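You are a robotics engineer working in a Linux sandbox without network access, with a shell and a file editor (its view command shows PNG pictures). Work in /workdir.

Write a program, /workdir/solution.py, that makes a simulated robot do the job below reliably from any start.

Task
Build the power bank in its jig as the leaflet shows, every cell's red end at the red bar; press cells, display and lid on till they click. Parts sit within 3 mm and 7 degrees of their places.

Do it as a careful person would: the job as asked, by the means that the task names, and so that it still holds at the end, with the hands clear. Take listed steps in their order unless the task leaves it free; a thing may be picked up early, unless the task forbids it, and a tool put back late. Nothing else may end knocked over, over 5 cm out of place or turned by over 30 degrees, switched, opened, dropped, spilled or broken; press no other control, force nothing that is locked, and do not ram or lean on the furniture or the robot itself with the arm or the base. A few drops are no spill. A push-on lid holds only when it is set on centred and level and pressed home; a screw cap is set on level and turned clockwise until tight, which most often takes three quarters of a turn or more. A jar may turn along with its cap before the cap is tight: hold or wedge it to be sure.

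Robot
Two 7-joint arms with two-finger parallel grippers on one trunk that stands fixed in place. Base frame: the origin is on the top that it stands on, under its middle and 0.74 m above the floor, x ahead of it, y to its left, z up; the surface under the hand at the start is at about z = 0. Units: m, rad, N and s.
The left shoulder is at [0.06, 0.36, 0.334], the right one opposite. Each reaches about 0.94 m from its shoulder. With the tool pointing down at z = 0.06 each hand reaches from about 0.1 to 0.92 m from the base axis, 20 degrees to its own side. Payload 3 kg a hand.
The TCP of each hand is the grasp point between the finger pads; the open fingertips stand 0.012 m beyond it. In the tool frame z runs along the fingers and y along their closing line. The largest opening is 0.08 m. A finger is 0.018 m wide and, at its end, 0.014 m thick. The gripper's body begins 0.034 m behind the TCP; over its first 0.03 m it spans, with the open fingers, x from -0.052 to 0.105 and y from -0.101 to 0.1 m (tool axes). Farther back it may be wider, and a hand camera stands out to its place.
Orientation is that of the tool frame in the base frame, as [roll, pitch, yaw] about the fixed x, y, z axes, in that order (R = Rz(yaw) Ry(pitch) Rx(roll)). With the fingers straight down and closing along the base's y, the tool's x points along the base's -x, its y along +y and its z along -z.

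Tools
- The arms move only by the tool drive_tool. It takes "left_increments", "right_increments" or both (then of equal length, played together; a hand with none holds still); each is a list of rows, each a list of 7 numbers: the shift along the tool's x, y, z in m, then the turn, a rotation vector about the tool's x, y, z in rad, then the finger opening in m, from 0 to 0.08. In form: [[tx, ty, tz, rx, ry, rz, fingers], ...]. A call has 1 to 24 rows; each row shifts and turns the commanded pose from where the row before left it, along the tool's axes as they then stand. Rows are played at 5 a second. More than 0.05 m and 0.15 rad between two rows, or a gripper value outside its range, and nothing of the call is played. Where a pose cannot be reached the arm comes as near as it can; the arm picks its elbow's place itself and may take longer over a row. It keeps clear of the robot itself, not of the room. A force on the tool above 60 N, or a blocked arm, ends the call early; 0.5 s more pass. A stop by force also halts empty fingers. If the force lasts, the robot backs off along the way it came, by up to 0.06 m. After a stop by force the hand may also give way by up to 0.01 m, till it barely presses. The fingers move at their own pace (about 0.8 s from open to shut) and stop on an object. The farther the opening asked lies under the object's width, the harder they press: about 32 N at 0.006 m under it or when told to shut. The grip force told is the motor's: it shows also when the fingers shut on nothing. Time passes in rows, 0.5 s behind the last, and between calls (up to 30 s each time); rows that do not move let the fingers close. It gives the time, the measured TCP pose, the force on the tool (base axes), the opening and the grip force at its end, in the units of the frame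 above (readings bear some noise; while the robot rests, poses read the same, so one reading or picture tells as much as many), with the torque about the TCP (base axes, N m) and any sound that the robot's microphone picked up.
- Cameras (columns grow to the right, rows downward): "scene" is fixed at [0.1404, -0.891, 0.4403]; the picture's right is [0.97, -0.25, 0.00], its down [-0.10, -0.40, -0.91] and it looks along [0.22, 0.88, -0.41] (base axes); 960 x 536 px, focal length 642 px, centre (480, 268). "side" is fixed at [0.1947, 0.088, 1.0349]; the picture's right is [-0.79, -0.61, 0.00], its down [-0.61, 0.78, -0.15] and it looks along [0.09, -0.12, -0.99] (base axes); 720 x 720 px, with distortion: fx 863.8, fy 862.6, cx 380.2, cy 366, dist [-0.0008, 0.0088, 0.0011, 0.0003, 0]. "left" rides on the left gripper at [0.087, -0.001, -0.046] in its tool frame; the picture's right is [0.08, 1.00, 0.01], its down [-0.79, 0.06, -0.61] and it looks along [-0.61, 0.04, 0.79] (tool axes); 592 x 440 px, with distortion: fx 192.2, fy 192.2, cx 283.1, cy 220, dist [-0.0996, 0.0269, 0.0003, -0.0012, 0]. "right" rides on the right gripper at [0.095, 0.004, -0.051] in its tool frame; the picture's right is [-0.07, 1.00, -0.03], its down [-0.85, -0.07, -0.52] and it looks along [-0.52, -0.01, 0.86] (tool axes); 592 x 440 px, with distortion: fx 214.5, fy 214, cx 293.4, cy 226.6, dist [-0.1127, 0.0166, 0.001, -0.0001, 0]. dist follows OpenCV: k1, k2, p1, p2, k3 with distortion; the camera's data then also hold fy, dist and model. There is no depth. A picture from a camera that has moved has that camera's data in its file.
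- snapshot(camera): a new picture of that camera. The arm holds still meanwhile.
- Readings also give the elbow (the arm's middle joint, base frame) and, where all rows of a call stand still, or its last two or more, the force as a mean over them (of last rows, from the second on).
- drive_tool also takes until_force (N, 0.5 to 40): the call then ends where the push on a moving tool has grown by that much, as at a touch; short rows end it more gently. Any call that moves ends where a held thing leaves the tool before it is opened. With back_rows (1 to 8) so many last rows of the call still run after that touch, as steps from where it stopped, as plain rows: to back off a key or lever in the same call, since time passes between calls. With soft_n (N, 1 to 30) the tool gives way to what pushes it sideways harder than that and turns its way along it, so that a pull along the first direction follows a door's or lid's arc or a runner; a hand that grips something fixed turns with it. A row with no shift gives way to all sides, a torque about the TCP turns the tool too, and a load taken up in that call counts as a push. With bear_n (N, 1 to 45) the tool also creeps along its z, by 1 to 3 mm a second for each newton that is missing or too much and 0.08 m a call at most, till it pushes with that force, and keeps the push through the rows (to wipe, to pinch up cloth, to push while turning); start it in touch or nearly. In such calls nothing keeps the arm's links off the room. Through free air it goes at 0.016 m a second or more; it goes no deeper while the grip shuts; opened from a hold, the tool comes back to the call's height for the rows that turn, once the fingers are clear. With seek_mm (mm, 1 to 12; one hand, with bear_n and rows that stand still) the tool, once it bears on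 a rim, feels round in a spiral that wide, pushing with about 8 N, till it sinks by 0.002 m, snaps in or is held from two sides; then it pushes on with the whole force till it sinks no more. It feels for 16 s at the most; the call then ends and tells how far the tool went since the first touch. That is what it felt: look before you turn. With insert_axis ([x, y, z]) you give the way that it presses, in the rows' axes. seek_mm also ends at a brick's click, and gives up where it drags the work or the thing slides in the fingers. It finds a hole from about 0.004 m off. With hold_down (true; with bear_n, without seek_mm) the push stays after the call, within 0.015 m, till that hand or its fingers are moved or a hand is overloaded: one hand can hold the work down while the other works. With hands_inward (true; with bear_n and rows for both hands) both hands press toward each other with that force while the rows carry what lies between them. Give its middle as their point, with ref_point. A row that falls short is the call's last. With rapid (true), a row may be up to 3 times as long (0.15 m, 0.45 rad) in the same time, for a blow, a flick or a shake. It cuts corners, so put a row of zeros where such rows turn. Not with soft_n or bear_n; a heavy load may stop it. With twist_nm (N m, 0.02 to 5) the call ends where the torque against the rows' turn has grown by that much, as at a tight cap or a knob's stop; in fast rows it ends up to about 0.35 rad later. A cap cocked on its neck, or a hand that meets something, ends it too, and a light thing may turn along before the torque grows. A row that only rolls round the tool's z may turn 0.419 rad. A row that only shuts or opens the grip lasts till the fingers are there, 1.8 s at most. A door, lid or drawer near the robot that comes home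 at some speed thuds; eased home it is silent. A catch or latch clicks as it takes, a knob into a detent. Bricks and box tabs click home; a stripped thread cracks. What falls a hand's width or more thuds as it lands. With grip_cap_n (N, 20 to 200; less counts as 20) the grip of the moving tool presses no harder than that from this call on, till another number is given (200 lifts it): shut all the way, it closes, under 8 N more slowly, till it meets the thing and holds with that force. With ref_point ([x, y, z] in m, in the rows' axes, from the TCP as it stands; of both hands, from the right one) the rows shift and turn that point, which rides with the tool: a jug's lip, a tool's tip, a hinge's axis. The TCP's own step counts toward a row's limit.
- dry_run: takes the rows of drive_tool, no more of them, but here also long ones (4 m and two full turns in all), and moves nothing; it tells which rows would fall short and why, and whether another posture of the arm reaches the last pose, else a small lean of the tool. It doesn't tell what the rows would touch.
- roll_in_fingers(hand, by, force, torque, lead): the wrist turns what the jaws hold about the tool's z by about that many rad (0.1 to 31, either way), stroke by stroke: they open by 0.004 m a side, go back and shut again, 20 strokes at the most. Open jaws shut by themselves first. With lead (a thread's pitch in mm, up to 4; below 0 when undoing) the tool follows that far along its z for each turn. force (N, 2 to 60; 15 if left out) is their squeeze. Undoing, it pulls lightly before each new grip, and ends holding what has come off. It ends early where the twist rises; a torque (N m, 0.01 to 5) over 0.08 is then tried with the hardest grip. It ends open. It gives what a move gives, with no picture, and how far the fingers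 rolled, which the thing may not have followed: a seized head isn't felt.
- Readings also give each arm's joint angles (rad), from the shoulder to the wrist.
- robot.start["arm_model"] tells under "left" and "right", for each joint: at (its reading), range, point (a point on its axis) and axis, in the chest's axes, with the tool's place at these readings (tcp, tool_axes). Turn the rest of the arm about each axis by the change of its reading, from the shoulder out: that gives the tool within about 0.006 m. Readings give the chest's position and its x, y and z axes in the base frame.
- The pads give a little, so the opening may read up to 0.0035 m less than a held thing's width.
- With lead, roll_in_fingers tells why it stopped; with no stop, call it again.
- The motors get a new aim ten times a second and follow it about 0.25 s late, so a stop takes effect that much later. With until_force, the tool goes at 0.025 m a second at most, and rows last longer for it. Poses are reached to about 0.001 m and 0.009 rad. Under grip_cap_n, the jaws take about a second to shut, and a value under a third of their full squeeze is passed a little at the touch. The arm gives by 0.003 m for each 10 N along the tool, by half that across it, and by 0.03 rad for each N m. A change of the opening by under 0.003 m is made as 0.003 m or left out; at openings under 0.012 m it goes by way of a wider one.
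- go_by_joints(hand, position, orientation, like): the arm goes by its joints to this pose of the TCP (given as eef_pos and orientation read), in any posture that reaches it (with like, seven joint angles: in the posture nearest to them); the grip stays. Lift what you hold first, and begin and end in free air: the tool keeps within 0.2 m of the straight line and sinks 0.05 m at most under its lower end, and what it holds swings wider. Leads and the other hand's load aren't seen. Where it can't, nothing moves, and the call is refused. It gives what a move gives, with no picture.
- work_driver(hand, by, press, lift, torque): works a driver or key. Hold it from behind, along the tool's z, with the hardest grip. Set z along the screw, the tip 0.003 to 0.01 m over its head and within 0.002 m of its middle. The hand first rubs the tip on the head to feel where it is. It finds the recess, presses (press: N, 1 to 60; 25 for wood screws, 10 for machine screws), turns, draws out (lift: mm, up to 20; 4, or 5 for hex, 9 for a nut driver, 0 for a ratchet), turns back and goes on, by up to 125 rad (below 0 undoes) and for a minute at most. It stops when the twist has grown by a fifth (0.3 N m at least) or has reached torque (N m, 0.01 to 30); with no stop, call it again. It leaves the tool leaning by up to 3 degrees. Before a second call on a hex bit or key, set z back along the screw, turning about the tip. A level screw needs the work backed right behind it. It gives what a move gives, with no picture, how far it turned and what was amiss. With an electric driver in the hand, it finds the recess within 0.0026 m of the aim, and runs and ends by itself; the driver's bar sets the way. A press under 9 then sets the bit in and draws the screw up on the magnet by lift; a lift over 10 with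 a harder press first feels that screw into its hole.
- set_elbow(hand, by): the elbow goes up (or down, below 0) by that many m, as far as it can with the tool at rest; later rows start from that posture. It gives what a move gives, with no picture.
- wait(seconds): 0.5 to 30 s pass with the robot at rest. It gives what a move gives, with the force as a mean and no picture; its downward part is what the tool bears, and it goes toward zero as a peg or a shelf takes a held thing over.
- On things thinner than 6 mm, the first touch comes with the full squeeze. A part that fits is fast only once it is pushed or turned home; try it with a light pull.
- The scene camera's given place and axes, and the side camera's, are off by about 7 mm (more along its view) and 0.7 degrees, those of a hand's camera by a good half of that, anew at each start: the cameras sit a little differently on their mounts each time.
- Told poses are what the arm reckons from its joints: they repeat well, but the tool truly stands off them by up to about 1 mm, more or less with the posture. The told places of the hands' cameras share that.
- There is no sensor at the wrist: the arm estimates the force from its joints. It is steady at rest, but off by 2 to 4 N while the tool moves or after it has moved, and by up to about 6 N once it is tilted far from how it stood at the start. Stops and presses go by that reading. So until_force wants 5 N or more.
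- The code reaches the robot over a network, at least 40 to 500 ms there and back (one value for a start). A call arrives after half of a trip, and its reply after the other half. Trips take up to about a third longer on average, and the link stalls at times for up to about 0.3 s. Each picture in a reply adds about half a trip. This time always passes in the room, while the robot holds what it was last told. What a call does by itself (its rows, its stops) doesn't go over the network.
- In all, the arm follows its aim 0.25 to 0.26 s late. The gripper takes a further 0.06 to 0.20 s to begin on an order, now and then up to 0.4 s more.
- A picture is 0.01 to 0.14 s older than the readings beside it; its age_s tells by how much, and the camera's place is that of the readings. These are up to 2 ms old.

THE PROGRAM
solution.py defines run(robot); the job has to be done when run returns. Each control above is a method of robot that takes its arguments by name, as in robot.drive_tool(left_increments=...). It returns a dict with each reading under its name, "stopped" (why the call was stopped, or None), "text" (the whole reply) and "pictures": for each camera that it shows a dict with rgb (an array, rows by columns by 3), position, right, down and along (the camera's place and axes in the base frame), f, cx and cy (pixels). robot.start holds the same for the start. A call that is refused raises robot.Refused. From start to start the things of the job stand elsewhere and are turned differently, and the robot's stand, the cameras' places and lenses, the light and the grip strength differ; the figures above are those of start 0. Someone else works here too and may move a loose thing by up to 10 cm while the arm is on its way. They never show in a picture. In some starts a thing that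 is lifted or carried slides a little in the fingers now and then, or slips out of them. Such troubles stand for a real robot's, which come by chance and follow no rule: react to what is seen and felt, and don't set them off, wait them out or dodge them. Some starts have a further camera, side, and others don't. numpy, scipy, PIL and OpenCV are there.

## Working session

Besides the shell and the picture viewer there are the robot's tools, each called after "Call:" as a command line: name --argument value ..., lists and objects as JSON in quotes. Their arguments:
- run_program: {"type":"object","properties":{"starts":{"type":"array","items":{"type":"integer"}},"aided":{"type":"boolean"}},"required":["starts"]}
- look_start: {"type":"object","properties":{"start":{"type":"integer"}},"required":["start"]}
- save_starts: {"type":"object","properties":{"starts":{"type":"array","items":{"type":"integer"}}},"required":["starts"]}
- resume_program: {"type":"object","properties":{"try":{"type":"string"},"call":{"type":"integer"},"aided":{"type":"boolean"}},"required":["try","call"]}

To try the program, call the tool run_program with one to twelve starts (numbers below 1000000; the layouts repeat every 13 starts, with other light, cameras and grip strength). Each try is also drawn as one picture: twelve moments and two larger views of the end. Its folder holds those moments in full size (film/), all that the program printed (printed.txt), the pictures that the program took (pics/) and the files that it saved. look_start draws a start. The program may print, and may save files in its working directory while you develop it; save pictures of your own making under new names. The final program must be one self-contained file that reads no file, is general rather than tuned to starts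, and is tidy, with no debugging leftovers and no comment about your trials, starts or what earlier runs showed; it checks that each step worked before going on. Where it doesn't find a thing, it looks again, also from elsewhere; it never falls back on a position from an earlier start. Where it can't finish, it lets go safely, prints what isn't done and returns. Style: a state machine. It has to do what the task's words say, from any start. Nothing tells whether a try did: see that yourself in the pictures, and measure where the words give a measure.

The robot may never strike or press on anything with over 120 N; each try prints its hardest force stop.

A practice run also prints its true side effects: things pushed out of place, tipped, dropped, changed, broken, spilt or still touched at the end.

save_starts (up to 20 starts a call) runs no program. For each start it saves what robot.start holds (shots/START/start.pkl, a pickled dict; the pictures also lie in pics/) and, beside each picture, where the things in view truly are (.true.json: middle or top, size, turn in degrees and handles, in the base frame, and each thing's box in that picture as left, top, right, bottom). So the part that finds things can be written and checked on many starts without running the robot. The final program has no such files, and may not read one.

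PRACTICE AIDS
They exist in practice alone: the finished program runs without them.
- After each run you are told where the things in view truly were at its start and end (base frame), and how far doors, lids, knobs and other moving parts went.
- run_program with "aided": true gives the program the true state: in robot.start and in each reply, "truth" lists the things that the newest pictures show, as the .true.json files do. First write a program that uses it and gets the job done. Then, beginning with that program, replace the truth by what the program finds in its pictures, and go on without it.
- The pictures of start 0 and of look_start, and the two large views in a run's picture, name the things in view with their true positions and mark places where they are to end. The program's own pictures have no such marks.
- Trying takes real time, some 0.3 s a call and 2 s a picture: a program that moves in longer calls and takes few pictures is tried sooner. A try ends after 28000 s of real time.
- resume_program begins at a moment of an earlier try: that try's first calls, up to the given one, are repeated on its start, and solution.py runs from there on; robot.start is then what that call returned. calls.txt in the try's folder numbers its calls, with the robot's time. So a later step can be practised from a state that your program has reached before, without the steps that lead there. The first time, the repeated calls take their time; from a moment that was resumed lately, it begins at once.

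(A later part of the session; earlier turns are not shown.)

```bash
cd /workdir && cat src/f_bench.py
```

```text
# ----------------------------------------------------------------------------------------- the bench

KIT = {"lid": 1, "shell": 1, "board": 1, "strap": 1, "cell": 6, "red bar": 1, "black bar": 1, "port plate": 1,
       "display": 1, "reflector": 1, "button": 1}
AMPLE = 9.5     # clearance beyond which more doesn't matter


def skin(boxes, spacing):
    """Points on the faces of boxes."""
    points = []
    for low, high in boxes:
        lines = [np.linspace(a, b, int(np.ceil((b - a) / spacing)) + 1) for a, b in zip(low, high)]
        grid = np.stack(np.meshgrid(*lines), -1).reshape(-1, 3)
        points.append(grid[((grid == low) | (grid == high)).any(1)])
    return np.concatenate(points)


FINGER_SKIN = np.r_[skin(finger_boxes(2)[:2], 2.7), skin(finger_boxes(2)[2:], 5)]
HAND_SKIN = skin([((-26, -103, -65), (26, 103, -33)), ((-34, -105, -140), (34, 105, -65)),
                  ((-52, -28, -80), (0, 28, -34)), ((0, -12, -95), (80, 12, -50)), ((66, -23, -75), (114, 23, -31)),
                  ((-48, -48, -170), (48, 48, -105)), ((-65, -65, -300), (65, 65, -170))], 14)


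def hand_points(gap):
    return np.r_[FINGER_SKIN + np.outer(np.sign(FINGER_SKIN[:, 1]), Y) * (gap / 2 - 1), HAND_SKIN]


class Bench:
    """What is known of the bench: fixtures to keep off, the jig, loose parts and those that are built in."""

    def __init__(self, arms):
        self.level, self.scale, self.jig = -4.0, 1.0, None
        self.fixtures = [Thing("trunk", np.eye(4), 1)] + [Thing("foot", pose(arm.shoulder * (1, 1, 0)), 1) for arm in arms]
        self.loose, self.built = [], []
        self.plan = None    # the last plan of the whole bench
        self.doubted = []   # things that a close look didn't bear out

    @property
    def parts(self):
        return ([self.jig] if self.jig else []) + self.built + self.loose

    def clearance(self, points, without=None):
        columns = np.ascontiguousarray(points.T)
        low, high = columns.min(1), columns.max(1)
        least = min(AMPLE, low[2] - self.level)
        for thing in self.fixtures + self.parts:
            corners, margin = thing.corners(), max(least, 0)
            start, end = corners.min(0) - margin, corners.max(0) + margin
            if thing is not without and (end > low).all() and (start < high).all():
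                near = ((columns > start[:, None]) & (columns < end[:, None])).all(0)
                least = thing.distances(points[near]).min(initial=least) if near.any() else least
        return least

    def find_fixtures(self, plan):
        """The leaflet stands at the back, and the bench ends square to it."""
        pattern, yaws = PATTERNS["leaflet"]
        for at, yaw, _ in plan.matches(pattern, 1, yaws, 0.45):
            if at[0] > 330 and abs(at[1]) < 330:
                leaflet = Thing("leaflet", pose((*at[:2], self.level + 2), yaw * Z) @ pose(turn=LEAFLET[2] * X), 1)
                fit(leaflet, plan.views, stiffness((10, 10, 3), (1e-4, 1e-4, 0.03)), reaches=(10, 6, 3))
                row = leaflet.pose @ pose(turn=-LEAFLET[2] * X)
                along = carry(inverse(row), plan.places[plan.maps[TOP] > 0.5])[:, 0]
                counts, ends = np.histogram(along, np.arange(300, 900, 5))
                end = ends[np.argmax(counts <= 0.15 * counts.max())]
                self.fixtures[3:] = [leaflet, Thing("neighbours", row @ pose(end * X), 1)]
                return
        raise Setback("the leaflet isn't in sight")

    def blank_known(self, plan, things):
        leaflet, neighbours = self.fixtures[3:]
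        plan.erase(leaflet.place([(side * x, y, 0) for side in (1, -1) for x, y in ((216, -12), (260, 700))]))
        plan.erase(neighbours.place([(x, y, 0) for x in (-8, 900) for y in (-900, 900)]))
        plan.erase(neighbours.place([(x, y, 0) for x in (-WORK_PLACE, -2000) for y in (-900, 900)]), (WHITE, BLACK, BLUE))
        for post in self.fixtures[:3]:
            plan.erase(post.place(np.c_[circle(80), np.zeros(12)]))
        for side in itertools.product((1, -1), repeat=2) if self.jig else ():
            corner = [(x * side[0], y * side[1], 0) for x, y in ((96, 44), (96, 55), (114, 55), (114, 36), (100, 36))]
            plan.erase(self.jig.place(corner), (WHITE,))
        for thing in things:
            plan.erase(thing.corners(1))

    def find_jig(self, plan):
        self.blank_known(plan, ())
        for jig, share in sightings("jig", plan, (0.93, 0.97, 1.01, 1.05, 1.09), self.level, tries=2)[:1]:
            if share > 0.4:
                self.jig = jig
                self.measure()

    def measure(self):
        self.scale = self.jig.scale
        self.level = self.jig.pose[2, 3] - self.scale * JIG_PLATE[2]

    def missing(self, kind):
        return KIT[kind] - sum(thing.kind == kind for thing in self.parts)

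    def credit(self, thing, views):
        """How well the pictures bear out a newly found thing; 0 if it can't be there or too little of it shows."""
        leaflet, neighbours = self.fixtures[3:5]
        strikes = sum(old.kind == thing.kind and np.linalg.norm(old.middle - thing.middle) < 12
                      and old.upright == thing.upright for old in self.doubted)
        own = thing.kind == "cell" or neighbours.local(thing.middle)[0] > -WORK_PLACE
        printed = leaflet.distances(thing.middle[None])[0] < 6
        points = thing.place(skin(thing.shape.solids, 4))
        gaps = np.min([other.distances(points) for other in self.parts], axis=0)
        foot = points[:, 2].min() - self.level
        rests = -4 < foot and (foot < 17 or gaps.min() < 4) and np.mean(gaps < -0.5) < 0.15
        near = nearest_views(views, thing.middle)
        share, count = agreement(thing, near, self.parts)
        shows = count > 0.4 * agreement(thing, near)[1] and likeness(thing, near, self.parts) > -0.3
        return share * (strikes < 2 and own and not printed and rests and shows)

    def find_parts(self, plan):
        """Adds those of the missing parts that the plan's pictures show upright and clear of the others."""
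        for kind in filter(self.missing, KIT):
            self.blank_known(plan, self.built + self.loose)
            level = self.level + (7 if kind in ("board", "strap") else 4)
            for thing, share in sightings(kind, plan, (self.scale,), level, self.parts, self.missing(kind) + 8):
                if self.missing(kind) and share > 0.25:
                    near = nearest_views(plan.views, thing.middle)
                    slide_lengthwise(thing, near, self.parts)
                    fit(thing, near, stiffness((3, 3, 3), (0.1, 0.1, 0.1)), others=self.parts, reaches=(2, 1.5))
                    thing.pose = levelled(thing)
                    self.loose += [thing] * int(self.credit(thing, plan.views) > SURE)

    def find_stray(self, last, views, within):
        """A lost part as the pictures show it, on any face and on top of other things too; None if they don't."""
        plans, rated = [Plan(views, self.level + height) for height in (5, 15, 25, 35)], []
        for plan in plans:
            self.blank_known(plan, [thing for thing in self.parts if thing.kind == last.kind])
        for found in strays(last, plans, within, self.parts):
            found.pose = levelled(found)
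            thing = Thing(found.kind, found.pose, found.scale, None if found.upright else FALLEN_SHAPES.get(found.kind))
            if self.credit(thing, views) > SURE:
                squarely = np.abs(thing.pose[2, :3]).max() > 0.999 or abs(thing.pose[2, 2]) < 0.01
                rated.append((evidence(found, nearest_views(views, found.middle), self.parts) * (1 + 0.1 * squarely), thing))
        return max(rated, key=lambda entry: entry[0], default=(0, None))[1]

    def forget_moved(self, views):
        """Strikes off the loose things that the pictures should show and don't."""
        for thing in list(self.loose):
            near = [view for view in nearest_views(views, thing.middle, 3) if unit(view.eye - thing.middle)[2] > 0.8]
            share, count = agreement(thing, near, self.parts)
            if share < 0.25 and count > 0.7 * agreement(thing, near)[1]:
                self.loose.remove(thing)

    def in_the_way(self, part):
        """The loose things that lie where a part is to come down."""
        points = part.place(skin([(part.shape.low - 3, part.shape.high + (3, 3, 15))], 3))
        points = np.r_[points, part.place(np.c_[(spots := area(*part.shape.high[:2])), np.full(len(spots), 4)])]
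        return [thing for thing in self.loose if thing.distances(points).min() < 0]

    def free_places(self, part, suits=bool):
        """Poses, well apart, in which a part can be laid on the bare top and then suits, the handiest first."""
        bare = self.plan.maps[TOP] > 0.5
        footprint = area(*np.maximum(part.scale * part.shape.high[:2] + 8, 28))
        spots, given = self.plan.places[::10, ::10][bare[::10, ::10]], [part.middle]
        cramped = sum(np.maximum(310 - np.linalg.norm(spots - foot.pose[:3, 3], axis=1), 0) for foot in self.fixtures[1:3])
        remote = np.linalg.norm((spots - (330, np.clip(part.middle[1], -250, 250), 0)) * (2, 1, 0), axis=1)
        for spot in spots[np.argsort(remote + 5 * cramped)]:
            for turn in (0, 0.7, -0.7, 1.4, -1.4) if np.linalg.norm(given - spot, axis=1).min() > 60 else ():
                at = pose((*spot[:2], self.level - part.scale * part.shape.low[2]), (heading(part.pose[:3, 0]) + turn) * Z)
                under = carry(at, np.c_[footprint, np.zeros(len(footprint))])
                if bare[self.plan.index(under[:, :2])].all() and self.clearance(under + 9 * Z, part) > 8 and suits(part.at(at)):
                    given.append(spot)
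                    yield at
                    break


# --------------------------------------------------------------------------------- grips and seats

# Where the fingertips end, the line they close along, the part's width there, the room left on each side,
# how much the grip is frowned on, how far the hand may be rolled, and the side of the part that it comes from.
Grip = namedtuple("Grip", "at across width room cost roll side", defaults=[0, 1, Z])
BAR_GRIPS = [Grip((x, 0, BAR[2] - 4.8), Y, 2 * BAR[1], 6, abs(x) / 40) for x in (0, 20, -20, 36, -36, 54, -54)]
GRIPS = {
    "shell": [Grip((bay_x(3), 0, 6.5), X, PITCH + 2 * RIB[0], 1.8)],
    "red bar": BAR_GRIPS,
    "black bar": BAR_GRIPS,
    "board": [Grip((13, np.mean(SOCKET[2:4]), 5.0), Y, SOCKET[3] - SOCKET[2] + 2 * SOCKET[4], 3)],
    "port plate": [Grip((0, 0, PLATE[2] - 4.8), X, 2 * PLATE[0], 6, roll=0.12),
                   Grip((0, 0, PLATE[2] - 6), Y, 2 * PLATE[1], 4, 3, roll=0)],
    "cell": [Grip((0, 0, z), Y, 2 * CELL[1], 4, z / 6) for z in (1.5, 4)]
            + [Grip((0, y, -3), X, 2 * CELL[0], 3, 1.2 + abs(y) / 40) for y in (0, 14, -14, 26, -26)],
    "strap": [Grip((x, 0, z), Y, 2 * STRAP[1], 3, abs(x) / 40 + z + 0.8) for x in (0, 20, -20) for z in (-0.8, 0.9)],
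    "button": [Grip((0, 0, BUTTON[1] - depth), Y, 2 * BUTTON[0], room, 5.8 - depth) for depth, room in ((5.8, 3), (4.2, 3), (2.6, 2))],
    "reflector": [Grip((0, 0, REFLECTOR[1] - depth), Y, 2 * REFLECTOR[0], room, 8 - 2 * depth) for depth, room in ((4, 3), (2.3, 2))],
    "display": [Grip((0, 0, DISPLAY[2] - 3), Y, 2 * DISPLAY[1], 3), Grip((0, 0, DISPLAY[2] - 4), X, 2 * DISPLAY[0], 3, 0.5),
                Grip((0, 0, DISPLAY[2] - 2), Y, 2 * DISPLAY[1], 2, 4)],
    "lid": [Grip((0, 0, HANDLE[3] - depth), Y, 2 * HANDLE[2], room, 4 - depth) for depth, room in ((4, 6), (0, 4))],
}
# Turns about the tool's x and y, and how far off the middle the part lies till the fingers close and sweep it there.
LEANS = [(0, 0, 0), (0, 0.2, 0), (0, 0.35, 0), (0, 0.5, 0), (0.12, 0, 0), (0, 0.62, 0), (0, 0.75, 0), (0.2, 0, 0),
         (0.28, 0, 0), (0.35, 0, 0), (0.42, 0, 0)]
ROUGH_LEANS = LEANS + [(0, pitch, sweep) for pitch in (0, 0.5, 0.75, 0.85) for sweep in (14, -14, 28, -28)]
STABLE = ("lid", "shell", "cell", "display", "reflector", "button")     # these may be laid on the bare top

# Turns that leave a part as it was.
SPINS = [pose(turn=turn * Z) for turn in turns(360, 15)]
SAME = {"cell": [pose(turn=turn * Y) for turn in (0, 0.3, -0.3, 0.6, -0.6, 0.9, -0.9)], "button": SPINS,
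        "reflector": SPINS, "strap": SPINS[::12], "display": SPINS[::12]}

# A part, the part it sits in and where, how far above its seat it can first touch, and how far above it may end.
Step = namedtuple("Step", "kind base at entry slack")
STEPS = [Step("shell", "jig", (0, 0, 0), 7, 2.5),
         Step("red bar", "shell", (BAYS_X, 34.1, SHELL[4]), 11, 5.5),
         Step("black bar", "shell", (BAYS_X, -34.1, SHELL[4]), 11, 5.5),
         Step("board", "shell", (66.5, 0, LEDGE[4]), 6, 2.3),
         Step("port plate", "shell", (90.2, 0, SHELL[4]), 11, 5.5),
         *[Step("cell", "shell", (bay_x(bay), 0, SHELL[4] + CELL[0]), 17, 4.5) for bay in range(6)],
         Step("strap", "shell", (BAYS_X, 0, SHELL[4] + 2 * CELL[0]), 3, 1.5),
         Step("display", "board", (*DISPLAY_AT, BOARD[2]), 3, 1.5),
         Step("reflector", "board", (*LAMP_AT, BOARD[2]), 3, 1.7),
         Step("button", "board", (*SWITCH_AT, SWITCH[1]), 6, 2.2),
         Step("lid", "shell", (0, 0, SHELL[2]), 15, 2.8)]
# Where the parts that click home are pressed, and with what gap between the fingers.
PRESSES = {"cell": [((0, 0, CELL[0]), 22)], "display": [((0, 0, DISPLAY[2]), 0)],
           "lid": [((0, 0, HANDLE[4]), 0), ((-68, 0, LID[2]), 40), ((68, 0, LID[2]), 52)]}
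CELL_REST = 6.0     # how far above its seat a cell lies till it is pressed
LET_GO = 2.0        # how far each finger opens to leave a part

# A way to move a part: the tool's poses at both ends, the part's pose in the tool's axes,
# and how far above its seat the fingers have to let go.
Move = namedtuple("Move", "cost arm grip pick place hold drop")


def tool_in(grip, scale, flip, roll, pitch, sweep):
    """The tool's pose in the axes of the gripped part. The more it leans, the nearer to their corner the pads grip."""
    pivot = pose(scale * np.array(grip.at) + 3 * grip.side)
    pivot[:3, :3] = np.c_[np.cross(grip.side, flip * grip.across), flip * grip.across, -grip.side]
    return pivot @ pose(turn=(roll, pitch, 0)) @ pose((6 * pitch, sweep, 3 - TIP))


def opening_for(grip, scale):
    return min(scale * grip.width + 2 * grip.room, WIDEST)


def moves(bench, arms, part, seat, leans=LEANS):
    """Ways to take a part to a seat with the hand clear of everything else, the more upright ones first."""
    def at_pick(tool, grip):
        points = hand_points(opening_for(grip, part.scale))
        room = min(bench.clearance(carry(backed(tool, back), points), part) for back in (0, 12))
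        room = room if room < 0.8 or part.distances(carry(tool, points)).min() > 0.3 else 0
        return (np.inf if room < 0.8 else 0.3 * max(0, 1 - room / 4)), 0

    def at_seat(tool, grip):
        points = carry(tool, hand_points(part.scale * grip.width + LET_GO))
        drop, most = (CELL_REST, 11) if part.kind == "cell" else (0, 2)
        while drop < most and (room := bench.clearance(points + drop * Z, part)) < 0.1:
            drop += max(0.1 - room, 0.2, drop / 12)
        return (np.inf if drop >= most else 0.1 * drop), drop

    def options(at, tool, grip, judge):
        found = {arm: [] for arm in arms}
        for same in SAME.get(part.kind, SPINS[:1]):
            placed = at @ same @ tool
            strains = {arm: arm.strain(placed) for arm in arms}
            cost, drop = judge(placed, grip) if min(strains.values()) < 1 else (np.inf, 0)
            for arm in arms:
                if strains[arm] < 1 and cost < np.inf:
                    found[arm].append((cost + strains[arm] + 2 * angle_between(placed[:3, 2], -Z), placed, drop))
        return {arm: sorted(entries, key=lambda entry: entry[0]) for arm, entries in found.items()}

    known = {}
    for rank, (roll, pitch, sweep) in enumerate(leans):
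        found = []
        grips = [grip._replace(room=grip.room + abs(sweep)) for grip in GRIPS[part.kind] if roll <= grip.roll]
        for grip, flip, sign in itertools.product(grips, (1, -1), (1, -1) if roll or pitch else (1,)):
            picks = options(part.pose, tool_in(grip, part.scale, flip, sign * roll, sign * pitch, sweep), grip, at_pick)
            if any(picks.values()):
                square = tool_in(grip, part.scale, flip, 0, sign * pitch, 0)
                places = known[square.tobytes()] = known.get(square.tobytes()) or options(seat, square, grip, at_seat)
                for arm in arms:
                    cost = rank + grip.cost + max(0, -arm.side * part.middle[1]) / 150
                    found += [Move(cost + first + second, arm, grip, pick, place, inverse(square), drop)
                              for first, pick, _ in picks[arm][:6] for second, place, drop in places[arm][:1]]
        yield from sorted(found, key=lambda move: move.cost)[:10]
```

```bash
cd /workdir && cat src/a_head.py src/d_find.py
```

```text
"""Builds the power bank in its jig with two arms and their hand cameras.

Lengths are in mm and angles in rad, except where the robot is spoken to. A pose is a 4 x 4 matrix.
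A part's own axes are those of the finished power bank: x from the cells toward the board,
y toward the red bar, z up.
"""
import functools
import itertools
from collections import namedtuple

import cv2
import numpy as np
from scipy.spatial.transform import Rotation

X, Y, Z = np.eye(3)
CORNERS = np.array(list(itertools.product((False, True), repeat=3)))


# ---------------------------------------------------------------------------------------- geometry

def pose(at=(0, 0, 0), turn=(0, 0, 0)):
    T = np.eye(4)
    T[:3, :3] = Rotation.from_rotvec(np.array(turn, float)).as_matrix()
    T[:3, 3] = at
    return T


def inverse(T):
    return np.linalg.inv(T)


def carry(T, points):
    return np.asarray(points) @ T[:3, :3].T + T[:3, 3]


def nudged(T, step):
    """T shifted by step[:3] and turned about its own origin by step[3:], both in base axes."""
    out = pose(turn=step[3:]) @ T
    out[:3, 3] = T[:3, 3] + step[:3]
    return out


def difference(T, origin):
    """The step that nudges origin into T."""
    turn = Rotation.from_matrix(T[:3, :3] @ origin[:3, :3].T).as_rotvec()
    return np.r_[T[:3, 3] - origin[:3, 3], turn]


def raised(T, by):
    return pose(by * Z) @ T


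def unit(v):
    return v / np.maximum(np.linalg.norm(v, axis=-1, keepdims=True), 1e-12)


def dot(a, b):
    return (a * b).sum(-1)


def wrapped(angle):
    return (angle + np.pi) % (2 * np.pi) - np.pi


def heading(v):
    return np.arctan2(v[1], v[0])


def angle_between(a, b):
    return np.arccos(np.clip(dot(unit(a), unit(b)), -1, 1))


def turn_between(a, b):
    return unit(np.cross(a, b)) * angle_between(a, b)


# ---------------------------------------------------------------------------------- finding things

PLAN_LOW, PLAN_HIGH, GRAIN = np.float32([10, -700]), np.float32([760, 700]), 1.6
SURE = 0.45     # the agreement at which a thing counts as seen


def ramp(value, start, end):
    return np.clip((value - start) / (end - start), 0, 1)


def colour_maps(rgb):
    """How well each pixel passes for each colour, from 0 to 1. TOP is the bench top's colour."""
    hue, strength, light = cv2.split(cv2.cvtColor(np.maximum(rgb, 0).astype(np.float32), cv2.COLOR_RGB2HSV))

    def hued(start, end, soft):
        return ramp(np.abs((hue - (start + end) / 2 + 180) % 360 - 180), (end - start) / 2 + soft, (end - start) / 2)

    return {WHITE: ramp(strength, 0.32, 0.2) * ramp(light, 65, 100),
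            BLACK: ramp(light, 115, 30),
            RED: hued(-15, 26, 8) * ramp(strength, 0.4, 0.55) * ramp(light, 40, 60),
            BLUE: hued(198, 235, 10) * ramp(strength, 0.3, 0.45),
            YELLOW: hued(35, 58, 6) * ramp(strength, 0.45, 0.65),
            WOOD: hued(12, 50, 10) * ramp(strength, 0.15, 0.25) * ramp(strength, 0.6, 0.5),
            TOP: hued(115, 185, 10) * ramp(strength, 0.12, 0.22) * ramp(light, 30, 50)}


class Plan:
    """The bench from straight above, put together from pictures, as a map for each colour."""

    def __init__(self, views, level):
        self.views = views
        x, y = np.meshgrid(*(np.arange(low, high, GRAIN) for low, high in zip(PLAN_LOW, PLAN_HIGH)), indexing="ij")
        self.places = np.dstack([x, y, np.full_like(x, level)])
        total, green, weight = np.zeros_like(self.places), np.zeros_like(x), np.zeros_like(x)
        for view in views:
            reach = 1.6 * (view.eye[2] - level)
            low, high = self.index(view.eye[:2] - reach), self.index(view.eye[:2] + reach)
            part = np.s_[low[0]:high[0] + 1, low[1]:high[1] + 1]
            places = self.places[part]
            pixels, seen = view.project(places)
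            steep = (seen & ~view.covered(places)) * unit(view.eye - places)[..., 2] ** 16
            colours = view.colours(pixels) * steep[..., None]
            total[part] += colours
            green[part] += colours @ view.rig.green
            weight[part] += steep
        self.rgb = total / np.maximum(weight, 1e-30)[..., None]
        self.maps = colour_maps(self.rgb)
        self.maps[GREEN] = self.maps[TOP] * np.sqrt(ramp(green / (total[..., 1] + 1e-30), 0.03, 0.4))
        light = self.rgb.max(-1)
        around = cv2.morphologyEx(light, cv2.MORPH_CLOSE, np.ones((15, 15)))
        self.maps[BLACK] = ramp(light / (around + 1), 0.85, 0.6) * (weight > 0)

    def index(self, at):
        cell = np.rint((at - PLAN_LOW) / GRAIN).astype(np.int32)
        return tuple(np.clip(cell[..., k], 0, self.places.shape[k] - 1) for k in range(2))

    def matches(self, pattern, scale, yaws, least=0.35):
        """Places and turns, best first, where the maps look like a pattern."""
        colour, _, points = pattern[0]
        centre = points.mean(0)
        size = np.abs(points - centre).max(0)
        stride = 3 if size.max() > 80 else 2 if size.max() > 20 else 1
        near = cv2.blur(self.maps[colour], (2 * int(size.min() / GRAIN) + 1,) * 2)[::stride, ::stride] > 0.2
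        spots = self.places[::stride, ::stride][near]
        scores = np.zeros((len(yaws), len(spots)))
        for (row, yaw), (colour, weight, points) in itertools.product(enumerate(yaws), pattern):
            at = np.float32(spots[:, None, :2]) + np.float32(scale * (points - centre) @ pose(turn=yaw * Z)[:2, :2].T)
            scores[row] += weight * self.maps[colour][self.index(at)].mean(-1)
        best = scores.max(0)
        while len(best) and best.max() > least:
            i = best.argmax()
            yaw = yaws[scores[:, i].argmax()]
            yield carry(pose(spots[i], yaw * Z), np.r_[-scale * centre, 0]), yaw, best[i]
            best[(np.abs((spots - spots[i]) @ pose(turn=yaw * Z)[:3, :2]) < np.maximum(9, 0.6 * size)).all(1)] = -1

    def erase(self, corners, colours=range(TOP)):
        outline = cv2.convexHull(np.rint((corners[:, :2] - PLAN_LOW) / GRAIN).astype(np.int32)[:, ::-1].copy())
        for colour in colours:
            cv2.fillConvexPoly(self.maps[colour], outline, 0)


def area(x, y, at=(0, 0)):
    """Points that fill a rectangle of these half sizes."""
    spans = [np.linspace(-half, half, int(np.clip(half / 2 + 1.6, 1, 9))) for half in (x, y)]
    return np.array(list(itertools.product(*spans))) + at


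def border(x, y, beyond=0):
    """Points along the sides of a rectangle of these half sizes, or so far beyond them."""
    return np.array([point for side in (1, -1) for s in np.linspace(-0.9, 0.9, 5)
                     for point in ((side * (x + beyond), s * y), (s * x, side * (y + beyond)))])


def circle(radius):
    turns = np.arange(12) * np.pi / 6
    return radius * np.c_[np.cos(turns), np.sin(turns)]


def patch_of(colour, x, y, inset):
    inner = max(x - inset, 0), max(y - inset, 0)
    return [(colour, 1, border(*inner)), (colour, -1, border(*inner, 2 * inset))]


def turns(stop, step):
    return np.radians(np.arange(0, stop, step))


# What each thing looks like in a plan, as (colour, weight, points), and the turns that are tried.
PATTERNS = {
    "leaflet": ([(WHITE, 0.6, area(195, 0, (0, 7))), (WHITE, -0.6, area(195, 0, (0, -9)))]
                + [(WHITE, weight, area(0, 15, (side * x, 30))) for side in (1, -1)
                   for weight, x in ((0.2, 203), (-0.2, 240))], turns(80, 2) - np.radians(130)),
    "jig": (patch_of(WOOD, *JIG_PLATE[:2], 6)
            + [(BLACK, 0.25, area(4, 1, (x, y))) for x in (-86, 86) for y in (-41.5, 41.5)], turns(180, 3)),
    "lid": (patch_of(BLUE, *LID[:2], 6) + [(BLUE, -0.4, area(30, 0))], turns(180, 4)),
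    "shell": (patch_of(WHITE, *SHELL[:2], 5), turns(180, 4)),
    "board": ([(BLUE, 0.7, area(8, 20, (-9, 2))), (WHITE, 0.3, area(3, 10, (12, -9))), (BLUE, -1, border(25, 31))],
              turns(360, 8)),
    "strap": (patch_of(RED, *STRAP[:2], 4), turns(180, 4)),
    "cell": ([(RED, 0.5, area(5, 1, (0, 27))), (RED, -0.4, border(10, 5, 5) + (0, 27)), (TOP, 0.15, area(4, 22, (0, -6))),
              (GREEN, 0.45, area(4, 22, (0, -6))), (GREEN, -0.4, border(13, 37))], turns(360, 5)),
    "red bar": (patch_of(RED, *BAR[:2], 5), turns(180, 2)),
    "black bar": (patch_of(BLACK, *BAR[:2], 5), turns(180, 2)),
    "port plate": (patch_of(BLACK, *PLATE[:2], 5) + [(TOP, -0.4, area(0, PLATE[1] - 5))], turns(180, 4)),
    "display": ([(BLACK, 0.3, area(3, 8)), (WHITE, -0.5, area(3, 8)), (WHITE, 0.7, border(6.6, 12.5)),
                 (WHITE, -0.7, border(6.6, 12.5, 5))], turns(180, 9)),
    "reflector": ([(WHITE, 1, circle(4)), (WHITE, -1, circle(11)), (BLUE, -0.3, circle(11))], turns(1, 1)),
    "button": ([(RED, 1, circle(2.5)), (RED, -1, circle(9)), (WHITE, -0.3, circle(9))], turns(1, 1)),
}
TWO_WAYS = ("jig", "lid", "shell", "red bar", "black bar", "port plate")    # a plan doesn't tell their ends apart
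HALF_TURN = pose(turn=np.pi * Z)


def likeness(thing, views, others=()):
    """From -1 to 1: how well the colours at the thing's marks bear out which way round it is."""
    marks, votes = thing.shape.marks, []
    points = thing.place(marks[:, :3])
    for view in views if len(marks) else ():
        pixels, shows = view.project(points)
        shows &= (dot(marks[:, 3:6], unit(thing.local(view.eye) - marks[:, :3])) > 0.3) & ~view.behind_gripper(points)
        for other in others:
            shows &= other is thing or ~other.hides(points, view.eye, 0.3)
        maps = colour_maps(view.colours(pixels[None]))
        votes += [marks[i, 7] * (2 * maps[marks[i, 6]][0, i] - 1) for i in np.flatnonzero(shows)]
    return sum(votes) / (len(votes) + 1)


def nearest_views(views, at, count=8):
    showing = [view for view in views if view.project(at)[1] and not view.behind_gripper(at[None])[0]]
    return sorted(showing, key=lambda view: np.linalg.norm(view.eye - at))[:count]


def levelled(thing):
    """The thing's pose without a turn that doesn't show or a tilt that is too slight to be real."""
    axes = thing.pose[:3, :3]
    if thing.kind == "cell":
        across = unit(np.cross(axes[:, 1], Z))
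        axes = np.c_[across, axes[:, 1], np.cross(across, axes[:, 1])]
    up = axes[2].copy()
    size, top = thing.shape.size, np.abs(up).argmax()
    up[(np.abs(up) * np.hypot(size, size[top]) < 3.6) & (np.arange(3) != top)] = 0
    axes = pose(turn=turn_between(axes @ up, Z))[:3, :3] @ axes
    return pose(thing.middle, Rotation.from_matrix(axes).as_rotvec()) @ pose(-thing.scale * thing.shape.middle)


def best_fit(guesses, views, others=(), tilt=0.1):
    """Fits rough guesses of one thing to the pictures. Returns the best one and its agreement."""
    rated = []
    for thing in guesses:
        near = nearest_views(views, thing.middle)
        if near:
            reaches = (8, 5, 3, 1.5, 1.5) if thing.radius > 90 else (3, 2, 1.5, 1.5)
            if thing.radius <= 90:
                slide(thing, near[:6], lattice((6, 4), (6, 4), (6, 3), (0, 0), (0, 0), (0, 0)), others)
            fit(thing, near, stiffness((6, 6, 6), (tilt, tilt, 0.1)), others=others, reaches=reaches)
            share = agreement(thing, near, others)[0]
            rated.append((share + 0.5 * likeness(thing, views, others), share, thing))
    _, share, thing = max(rated, key=lambda entry: entry[0], default=(0, 0, guesses[0]))
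    return thing, share


def sightings(kind, plan, scales, level, others=(), tries=6):
    """The things of a kind that the plan suggests, each with its agreement, best first."""
    pattern, yaws = PATTERNS[kind]
    found = []
    for at, yaw, score in itertools.islice(plan.matches(pattern, np.mean(scales), yaws), tries):
        ways = (np.eye(4), HALF_TURN) if kind in TWO_WAYS else (np.eye(4),)
        guesses = [Thing(kind, pose((*at[:2], level - SHAPES[kind].low[2]), yaw * Z) @ way, scale)
                   for scale in scales for way in ways]
        thing, share = best_fit(guesses, plan.views, others, tilt=0.005 if kind == "jig" else 0.15)
        found.append((share + score, thing, share))
    apart = []
    for _, thing, share in sorted(found, key=lambda entry: -entry[0]):
        if all(np.linalg.norm(thing.middle - other.middle) > 12 for other, _ in apart):
            apart.append((thing, share))
    return apart


# Quarter turns from upright to the other ways in which a part can lie or lean, as far as their outlines differ.
FALLS = {"red bar": (X, -X, X / 3, -X / 3), "black bar": (X, -X, X / 3, -X / 3), "port plate": (Y, Y / 3, -Y / 3),
         "display": (2 * X, X, Y), "reflector": (X,), "button": (X,), "strap": (Y / 5,), "cell": (X / 4, -X / 4)}


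def pattern_of(thing):
    """What a thing that lies at the origin looks like in a plan, and the turns to try."""
    point, _, out, colour = thing.shape.seen_from(thing.local(1e4 * Z))
    point, out = thing.place(point)[:, :2], unit(out @ thing.pose[:2, :3].T)
    return ([(own, sign * np.mean(colour == own), (point + by * out)[colour == own][::1 + len(point) // 35])
             for own in np.unique(colour) for sign, by in ((1, -1.5), (-1, 4))], turns(360, min(280 / thing.radius, 20)))


def evidence(thing, views, others=()):
    """The length of edge that the thing explains in a picture, beyond what chance would."""
    share, count = agreement(thing, views, others)
    return (share - 0.35 + 0.3 * min(likeness(thing, views, others), 0)) * count * thing.shape.usual_spacing / max(len(views), 1)


def right_way_round(thing, views, others=(), tilt=1e-4):
    """Of the thing and its half turns, which have the same outline, the one that explains the most."""
    ways = [thing] + [thing.turned(np.pi * axis) for axis in ((X, Y, Z) if thing.shape in FALLEN_SHAPES.values() else (Z,))]
    for way in ways:
        fit(way, views, stiffness((2, 2, 2), (tilt, tilt, 0.1)), others=others, reaches=(2, 1.5, 1.5))
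    return max(ways, key=lambda way: evidence(way, views, others) * (1.03 if way is thing else 1))


def guesses_at(last, plans, within, count=4):
    """Rough places of a lost part on each of its faces, by plans at several heights."""
    yield last
    for fall in (0 * X, *FALLS.get(last.kind, ())):
        rest = pose(turn=fall * np.pi / 2) @ pose(-last.scale * last.shape.middle)
        model = Thing(last.kind, rest, last.scale, FALLEN_SHAPES.get(last.kind))
        pattern, yaws = pattern_of(model) if np.abs(fall).max() > 0.5 else PATTERNS[last.kind]
        matches = [match for plan in plans for match in itertools.islice(plan.matches(pattern, last.scale, yaws, 0.15), 60)]
        taken = []
        for at, yaw, _ in sorted(matches, key=lambda match: -match[2]):
            apart = all(np.linalg.norm((at - old) * (1, 1, 0.4)) > 10 for old in taken)
            if apart and len(taken) < count and np.linalg.norm((at - last.middle)[:2]) < within:
                taken.append(at)
                for way in (0, np.pi):
                    placed = pose(at - model.corners()[:, 2].max() / 2 * Z, (yaw + way) * Z) @ rest
                    for shape in {model.shape, model.shape if fall.any() else SHAPES[last.kind]}:
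                        yield Thing(last.kind, placed, last.scale, shape)


def strays(last, plans, within, others=()):
    """Where and how a lost part may lie now. A bar that shows only its back is taken to have kept its heading."""
    for guess, tilt in itertools.product(guesses_at(last, plans, within), (1e-4, 0.2)):
        thing, views = guess.at(guess.pose), nearest_views(plans[0].views, guess.middle, 5)
        if tilt > 0.1:
            shake(thing, views, others)
        else:
            slide(thing, views, lattice((4.5, 3), (4.5, 3), (8, 4), (0, 0), (0, 0), (2 / thing.radius, 1)), others)
        fit(thing, views, stiffness((4, 4, 4), (tilt, tilt, 0.2)), others=others, reaches=(3, 2, 1.5))
        if len(views) > 1 and agreement(thing, views, others)[0] > 0.3:
            slide_lengthwise(thing, views, others)
            if "bar" in last.kind and thing.pose[:3, 0] @ last.pose[:3, 0] < 0:
                thing = thing.turned(np.pi * (Z if thing.pose[2, 2] > 0.7 else Y))
            yield right_way_round(thing, views, others, tilt)
```

```bash
cd /workdir && cat src/b_shapes.py
```

```text
# ------------------------------------------------------------------------------- the parts' shapes
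# Sizes of the kit at scale 1. The true scale is measured along with the cameras.

WORK_PLACE = 915.0                          # its width along the bench; not scaled
LEAFLET = (212.0, 306.0, np.radians(60))    # half width, length up the sheet, slope; not scaled
JIG_PLATE = (113.5, 54.4, 8.0)              # half length, half width, height
JIG_SCREW = (107.75, 48.8, 3.25)            # x, y, radius
JIG_END_STOP = (94.2, 100.2, 18.5, 44.4)    # x from, to, y from, to
JIG_SIDE_STOP = (74.5, 94.2, 38.5, 44.4)
JIG_STOP_HEIGHT = 6.6
JIG_MARK = -103.8                           # x of the yellow triangle
SHELL = (93.4, 37.8, 12.0, 1.8, 2.0)        # half length, half width, height, wall, floor
SHELL_SIGN = (23.85, 4.0, 1.0)              # y, half length and half width of the + and - strokes
LEDGE = (48.7, 83.5, 1.0, 21.8, 8.8)        # both x, half width, half length, height
PITCH = 22.1                                # from cell to cell
BAYS_X = -24.05                             # the middle of the six bays
RIB = (1.5, 32.3, 13.0)                     # half width, half length, height
BAR = (66.9, 1.15, 17.0)
CONTACTS = (66.0, 4.1, 14.3)                # half length, z from, to
PAD = (4.0, 5.6, 12.8)                      # half width, z from, to
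BOARD = (19.8, 25.8, 1.6)
SOCKET = (5.4, 19.3, -17.0, -1.1, 6.5, 8.2) # x from, to, both y, half width, top
LAMP_AT = (10.4, 16.4)
DISPLAY_AT = (-11.05, 7.9)
SWITCH_AT = (-11.05, -16.0)
SWITCH = (4.0, 4.6, 10.0)                   # half width, top, top of the stem
BOARD_HOLE = (1.3, 3.95, -21.5, 1.95)       # x, both y, radius
DIODE = (2.6, 1.8)                          # radius, top
RING = (8.6, 7.7, 4.6)                      # outer and inner radius, top
FRAME = (8.5, 14.5, 1.0, 4.1)               # half width, half length, wall, top
PLATE = (1.15, 29.1, 20.1)
PORT = (7.2, 7.7, 15.7)                     # half width, z from, to
CELL = (9.1, 32.4, 22.5, 30.9)              # radius, half length, both edges of the red band
STRAP = (55.4, 8.85, 2.4)
STRAP_HOLE = (44.2, 2.03)
BUTTON = (5.4, 13.4, 0.5, 2.3)              # radius, height, bevel, radius of the socket
REFLECTOR = (7.4, 10.0, 6.6)                # radius, height, radius of its bright top
DISPLAY = (6.92, 12.87, 10.0, 5.68, 11.5)   # half width, half length, height, the same of the screen
LID = (93.4, 37.8, 13.3)
HANDLE = (-45.1, 42.5, 6.8, 21.0, 28.4)     # x from, to, half width, z from, to
LID_WINDOW = (55.55, 7.85, 6.4, 11.85)
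LID_LENS = (77.0, 16.3, 7.1)
LID_HOLE = (55.5, -16.0, 6.3)

WHITE, BLACK, RED, BLUE, GREEN, YELLOW, WOOD, TOP = range(8)


def rounded(radius, count=3):
    """Half sizes of so many rectangles that fill a circle."""
    angles = (np.arange(count) + 0.5) * np.pi / 2 / count
    return radius * np.c_[np.sin(angles), np.cos(angles)]


class Shape:
    """Boxes that fill a part, and points on the edges by which it is seen.

    An edge point has the normal of its face, the way out of the face and the face's colour.
    A rim point shows only where the edge is part of the outline.
    A mark is a point that has, or has not, a colour that tells which way round the part is.
    """

    def __init__(self, spacing, glints=False):
        self.spacing = self.usual_spacing = spacing
        self.glints = glints    # how large a glinting part looks depends on the light
        self.edges, self.flanks, self.marks, self.solids = [], [], [], []

    def solid(self, a, b):
        self.solids.append((np.minimum(a, b), np.maximum(a, b)))

    def post(self, radius, height, count=3):
        for x, y in rounded(radius, count):
            self.solid((-x, -y, 0), (x, y, height))

    def spread(self, a, b):
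        a, b = np.array(a, float), np.array(b, float)
        count = max(1, round(np.linalg.norm(b - a) / self.spacing))
        return a + np.outer((np.arange(count) + 0.7) / (count + 0.4), b - a)

    def line(self, a, b, normal, out, colour, rim=False):
        self.edges += [np.r_[p, normal, out, colour, rim] for p in self.spread(a, b)]

    def patch(self, a, b, colour, normal=Z, rim=False):
        middle, half = np.add(a, b) / 2, np.abs(np.subtract(b, a)) / 2
        for out in (X, -X, Y, -Y, Z, -Z):
            if out @ normal == 0:
                along = np.cross(normal, out) * half
                self.line(middle + out * half - along, middle + out * half + along, normal, out, colour, rim)

    def box(self, a, b, colour):
        self.solid(a, b)
        middle, half = np.add(a, b) / 2, np.abs(np.subtract(b, a)) / 2
        for normal in (X, -X, Y, -Y, Z, -Z):
            centre, span = middle + normal * half, half * (normal == 0)
            self.patch(centre - span, centre + span, colour, normal, rim=True)

    def spokes(self, radius, axis):
        turns = np.linspace(0, 2 * np.pi, max(12, 4 * round(1.6 * radius / self.spacing)), endpoint=False)
        return np.outer(np.cos(turns), X) + np.outer(np.sin(turns), np.cross(axis, X))

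    def disc(self, centre, radius, colour, normal=Z, rim=False, hole=False):
        for spoke in self.spokes(radius, normal):
            self.edges.append(np.r_[centre + radius * spoke, normal, -spoke if hole else spoke, colour, rim])

    def girdle(self, centre, radius, out, colour, rim=False):
        for spoke in self.spokes(radius, out):
            self.edges.append(np.r_[centre + radius * spoke, spoke, out, colour, rim])

    def flank(self, a, b, radius, colour):
        self.flanks += [np.r_[p, unit(np.subtract(b, a)), radius, colour] for p in self.spread(a, b)]

    def mark(self, a, b, normal, colour, has=1):
        self.marks += [np.r_[p, normal, colour, has] for p in self.spread(a, b)]

    def done(self):
        self.marks = np.array(self.marks).reshape(-1, 8)
        self.edges = np.array(self.edges).reshape(-1, 11)
        self.flanks = np.array(self.flanks).reshape(-1, 8)
        self.solids = np.array(self.solids, float)
        self.low, self.high = self.solids[:, 0].min(0), self.solids[:, 1].max(0)
        self.middle, self.size = (self.low + self.high) / 2, self.high - self.low
        return self

    def seen_from(self, eye):
        """Points, tangents, ways out and colours of the edges that face an eye."""
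        point, normal, out = self.edges[:, :3], self.edges[:, 3:6], self.edges[:, 6:9]
        colour, rim = self.edges[:, 9], self.edges[:, 10] > 0
        sight = unit(eye - point)
        shows = np.where(rim, (dot(normal, sight) > 0) & (dot(out, sight) <= 0), dot(normal, sight) > 0.3)
        found = [(point[shows], np.cross(normal, out)[shows], (out + normal * rim[:, None])[shows], colour[shows])]
        centre, axis, radius = self.flanks[:, :3], self.flanks[:, 3:6], self.flanks[:, 6:7]
        toward = eye - centre - dot(eye - centre, axis)[:, None] * axis
        lean = np.minimum(radius / np.linalg.norm(toward, axis=1, keepdims=True), 1)
        for side in (1, -1):
            spoke = unit(toward) * lean + side * np.cross(axis, unit(toward)) * np.sqrt(1 - lean ** 2)
            found.append((centre + radius * spoke, axis, spoke, self.flanks[:, 7]))
        point, tangent, out, colour = (np.concatenate(part) for part in zip(*found))
        return point, tangent, out, colour.astype(int)


def leaflet_shape():
    """The origin is the middle of the sheet's lower edge, and y runs up the sheet."""
    s = Shape(8.0)
    x, y, _ = LEAFLET
    s.solid((-x, 0, -4), (x, y, 0))
    s.solid((-0.6 * x, 0, -150), (0.6 * x, y, 0))
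    s.patch((-x, 0, 0), (x, y, 0), WHITE)
    return s.done()


def trunk_shape():
    """The post between the arms, in base axes."""
    s = Shape(0)
    s.post(58, 12)
    s.post(53, 80)
    s.solid((-110, -30, 80), (102, 30, 128))
    s.solid((-200, -25, 128), (45, 25, 300))
    return s.done()


def foot_shape():
    s = Shape(0)
    s.post(82, 60, 8)
    s.post(76, 300, 8)
    return s.done()


def neighbours_shape():
    """The wall and the work places next door. The origin is where the row of leaflets meets the bench's right end."""
    s = Shape(0)
    s.solid((-1500, 180, 0), (900, 900, 1200))
    for x, y, height in ((0, -900, 100), (0, -160, 180), (0, -115, 300), (120, -900, 300)):
        s.solid((x, y, 0), (900, 400, height))
    s.solid((-1500, -340, 0), (-WORK_PLACE - 20, 0, 30))
    s.solid((-1500, -25, 0), (-WORK_PLACE - 80, 400, 300))
    return s.done()


def jig_shape():
    """The origin is the middle of the plate's top."""
    s = Shape(4.0)
    x, y, height = JIG_PLATE
    s.solid((-x, -y, -height), (x, y, 0))
    for sx, sy in itertools.product((1, -1), repeat=2):
        s.disc(np.array([sx * JIG_SCREW[0], sy * JIG_SCREW[1], 0.3]), JIG_SCREW[2], WHITE)
        top, flip = JIG_STOP_HEIGHT, np.array([sx, sy, 1])
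        x0, x1, y0, y1 = JIG_END_STOP
        s.solid(flip * (x0, y0, 0), flip * (x1, y1, top))
        s.line(flip * (x1, y0, top), flip * (x1, y1, top), Z, sx * X, BLACK, rim=True)
        s.line(flip * (x1, y0, 0), flip * (x1, y1, 0), sx * X, -Z, BLACK, rim=True)
        s.line(flip * (x0, y0, 0), flip * (x0, JIG_SIDE_STOP[2], 0), -sx * X, -Z, BLACK, rim=True)
        x0, x1, y0, y1 = JIG_SIDE_STOP
        s.solid(flip * (x0, y0, 0), flip * (x1, y1, top))
        s.line(flip * (x0, y1, top), flip * (x1, y1, top), Z, sy * Y, BLACK, rim=True)
        s.line(flip * (x0, y1, 0), flip * (x1, y1, 0), sy * Y, -Z, BLACK, rim=True)
        s.line(flip * (x0, y0, 0), flip * (x1, y0, 0), -sy * Y, -Z, BLACK, rim=True)
    for side in (1, -1):
        s.line((-x, side * y, 0), (x, side * y, 0), Z, side * Y, RED, rim=True)
        s.mark(side * JIG_MARK * X, side * JIG_MARK * X, Z, YELLOW, has=side)
    return s.done()


def bay_x(index):
    return BAYS_X + (index - 2.5) * PITCH


def shell_shape():
    s = Shape(3.0)
    x, y, height, wall, floor = SHELL
    s.solid((-x, -y, 0), (x, y, floor))
    s.solid((-x, -y, 0), (wall - x, y, height))
    s.line((-x, -y, height), (-x, y, height), Z, -X, WHITE)
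    for side in (1, -1):
        s.solid((-x, side * (y - wall), 0), (x, side * y, height))
        s.solid((x - 7, side * 25, 0), (x, side * y, height + 1))
        s.line((-x, side * y, height), (x, side * y, height), Z, side * Y, WHITE)
        s.line((x, side * 25, height), (x, side * y, height), Z, X, WHITE)
    for rib in range(7):
        s.solid((bay_x(rib - 0.5) - RIB[0], -RIB[1], 0), (bay_x(rib - 0.5) + RIB[0], RIB[1], RIB[2]))
    for rib in (1, 5):
        s.solid((bay_x(rib - 0.5) - 1.5, -1.5, 0), (bay_x(rib - 0.5) + 1.5, 1.5, 22.7))
    for ledge in LEDGE[:2]:
        s.solid((ledge - LEDGE[2], -LEDGE[3], 0), (ledge + LEDGE[2], LEDGE[3], LEDGE[4]))
    at, long, short = SHELL_SIGN
    for bay in map(bay_x, range(6)):
        s.patch((bay - long, -at - short, floor), (bay + long, -at + short, floor), BLACK)
        for arm, across in ((X, Y), (-X, Y), (Y, X), (-Y, X)):
            middle = np.array([bay, at, floor])
            s.line(middle + long * arm, middle + long * arm, Z, arm, RED)
            for out in (across, -across):
                s.line(middle + 0.65 * long * arm + short * out, middle + 0.65 * long * arm + short * out, Z, out, RED)
    return s.done()


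def bar_shape(colour, back):
    """The contacts are on the face opposite to back."""
    s = Shape(3.0)
    x, y, height = BAR
    s.solid((-x, -y, 0), (x, y, height))
    s.patch((-x, back * y, 0), (x, back * y, height), colour, back * Y, rim=True)
    s.line((-x, back * y, height), (x, back * y, height), Z, back * Y, colour, rim=True)
    s.line((-x, -back * y, height), (x, -back * y, height), Z, -back * Y, colour, rim=True)
    for side in (1, -1):
        s.mark((-40, side * y, height / 2), (40, side * y, height / 2), side * Y, colour, has=side * back)
    s.spacing = 0.8
    for end in (1, -1):
        s.line((end * x, -0.6 * y, height), (end * x, 0.6 * y, height), Z, end * X, colour, rim=True)
        s.patch((end * x, -y, 0), (end * x, y, height), colour, end * X, rim=True)
    return s.done()


def board_shape():
    s = Shape(2.0)
    x, y, top = BOARD
    s.box((-x, -y, 0), (x, y, top), BLUE)
    for at in SOCKET[2:4]:
        s.solid((SOCKET[0], at - SOCKET[4], top), (SOCKET[1], at + SOCKET[4], SOCKET[5]))
        s.patch((SOCKET[0], at - SOCKET[4], SOCKET[5]), (SOCKET[1], at + SOCKET[4], SOCKET[5]), WHITE, rim=True)
    for at in BOARD_HOLE[1:3]:
        s.disc(np.array([BOARD_HOLE[0], at, top]), BOARD_HOLE[3], BLUE, rim=True, hole=True)
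    s.disc(np.r_[LAMP_AT, DIODE[1]], DIODE[0], YELLOW)
    low, high = np.subtract(SWITCH_AT, SWITCH[0]), np.add(SWITCH_AT, SWITCH[0])
    s.solid(np.r_[low, top], np.r_[high, SWITCH[1]])
    s.solid(np.r_[low + 2, top], np.r_[high - 2, SWITCH[2]])
    s.patch(np.r_[low, SWITCH[1]], np.r_[high, SWITCH[1]], WHITE, rim=True)
    return s.done()


def plate_shape():
    s = Shape(2.0)
    s.box((-PLATE[0], -PLATE[1], 0), PLATE, BLACK)
    for face, end in itertools.product((1, -1), repeat=2):
        s.mark((face * PLATE[0], 9 * end, 10), (face * PLATE[0], 23 * end, 10), face * X, BLACK, has=end)
    return s.done()


def cell_shape():
    """The origin is the cell's middle."""
    s = Shape(3.0)
    radius, end, band, band_end = CELL
    for x, z in rounded(radius):
        s.solid((-x, -end, -z), (x, end, z))
    s.flank((2 - end) * Y, (band - 1) * Y, radius, GREEN)
    s.girdle(-end * Y, radius - 0.3, -Y, GREEN, rim=True)
    s.spacing = 1.4
    s.flank((band + 1) * Y, (end - 2) * Y, radius, RED)
    s.girdle(band * Y, radius, -Y, RED)
    s.girdle(band_end * Y, radius, Y, RED)
    return s.done()


def strap_shape():
    s = Shape(2.5)
    s.box((-STRAP[0], -STRAP[1], 0), STRAP, RED)
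    for side in (1, -1):
        s.disc(np.array([side * STRAP_HOLE[0], 0, STRAP[2]]), STRAP_HOLE[1], RED, hole=True)
    return s.done()


def button_shape():
    s = Shape(1.2)
    radius, height, bevel, socket = BUTTON
    s.post(radius, height)
    s.disc(0 * Z, socket, RED, -Z, hole=True)
    s.flank(0.5 * Z, (height - 0.5) * Z, radius, RED)
    for centre, out, rim in (((height - bevel / 2) * Z, Z, radius - bevel / 2), (0 * Z, -Z, radius)):
        s.disc(centre, rim, RED, out, rim=True)
        s.girdle(centre, rim, out, RED, rim=True)
    return s.done()


def reflector_shape():
    s = Shape(1.0, glints=True)
    radius, height, lens = REFLECTOR
    s.post(radius, height)
    s.disc(height * Z, lens, WHITE)
    return s.done()


def display_shape():
    s = Shape(1.2, glints=True)
    x, y, height, screen_x, screen_y = DISPLAY
    s.solid((-x, -y, 0), (x, y, height))
    s.patch((-screen_x, -screen_y, height), (screen_x, screen_y, height), BLACK)
    for side in (1, -1):
        s.mark((side * (x - 0.6), -y + 2, height), (side * (x - 0.6), y - 2, height), Z, WHITE)
    return s.done()


def lid_shape():
    s = Shape(3.0)
    x, y, top = LID
    s.box((-x, -y, 0), (x, y, top), BLUE)
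    s.solid((HANDLE[0], -HANDLE[2], top), (HANDLE[1], HANDLE[2], HANDLE[4]))
    s.patch((HANDLE[0], -HANDLE[2], HANDLE[4]), (HANDLE[1], HANDLE[2], HANDLE[4]), BLACK, rim=True)
    s.spacing = 1.5
    middle, half = np.array(LID_WINDOW[:2]), np.array(LID_WINDOW[2:])
    s.patch(np.r_[middle - half, top], np.r_[middle + half, top], BLACK)
    s.disc(np.r_[LID_LENS[:2], top], LID_LENS[2], WHITE)
    s.disc(np.r_[LID_HOLE[:2], top], LID_HOLE[2], BLUE, rim=True, hole=True)
    return s.done()


def fallen_bar_shape(colour, back):
    s = Shape(3.0)
    s.box((-BAR[0], -BAR[1], 0), BAR, colour)
    face = -back * BAR[1]
    s.patch((-CONTACTS[0], face, CONTACTS[1]), (CONTACTS[0], face, CONTACTS[2]), WHITE, -back * Y)
    for at in (np.arange(6) - 2.5) * PITCH:
        for side in (1, -1):
            s.line((at + side * PAD[0], face, PAD[1]), (at + side * PAD[0], face, PAD[2]), -back * Y, side * X, YELLOW)
    s.marks = list(bar_shape(colour, back).marks)
    return s.done()


def fallen_plate_shape():
    s = Shape(2.0)
    s.box((-PLATE[0], -PLATE[1], 0), PLATE, BLACK)
    for face, at in itertools.product((1, -1), SOCKET[2:4]):
        s.patch((face * PLATE[0], at - PORT[0], PORT[1]), (face * PLATE[0], at + PORT[0], PORT[2]), WHITE, face * X)
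    s.marks = list(plate_shape().marks)
    return s.done()


def fallen_reflector_shape():
    """Its sides mirror what is round them, so it looks slimmer than it is."""
    s = Shape(1.0)
    radius, height, lens = REFLECTOR
    s.post(0.85 * radius, height)
    s.disc(height * Z, lens, WHITE)
    s.flank(Z, (height - 1) * Z, 0.85 * radius, WHITE)
    s.girdle(0 * Z, radius, -Z, WHITE)
    s.girdle(height * Z, radius, Z, WHITE, rim=True)
    return s.done()


def fallen_display_shape():
    s = Shape(1.2)
    x, y, height, screen_x, screen_y = DISPLAY
    s.box((-x, -y, 0), (x, y, height), WHITE)
    s.patch((-screen_x, -screen_y, height), (screen_x, screen_y, height), BLACK)
    s.mark((0, -8, height), (0, 8, height), Z, WHITE, has=-1)
    s.mark((0, -8, 0), (0, 8, 0), -Z, WHITE)
    return s.done()


SHAPES = {"leaflet": leaflet_shape(), "trunk": trunk_shape(), "foot": foot_shape(),
          "neighbours": neighbours_shape(), "jig": jig_shape(), "shell": shell_shape(),
          "red bar": bar_shape(RED, 1), "black bar": bar_shape(BLACK, -1),
          "board": board_shape(), "port plate": plate_shape(), "cell": cell_shape(), "strap": strap_shape(),
          "button": button_shape(), "reflector": reflector_shape(), "display": display_shape(), "lid": lid_shape()}
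# The parts that can fall over, with the edges that show from any side.
FALLEN_SHAPES = {"red bar": fallen_bar_shape(RED, 1), "black bar": fallen_bar_shape(BLACK, -1),
                 "port plate": fallen_plate_shape(), "button": button_shape(),
                 "reflector": fallen_reflector_shape(), "display": fallen_display_shape()}
```

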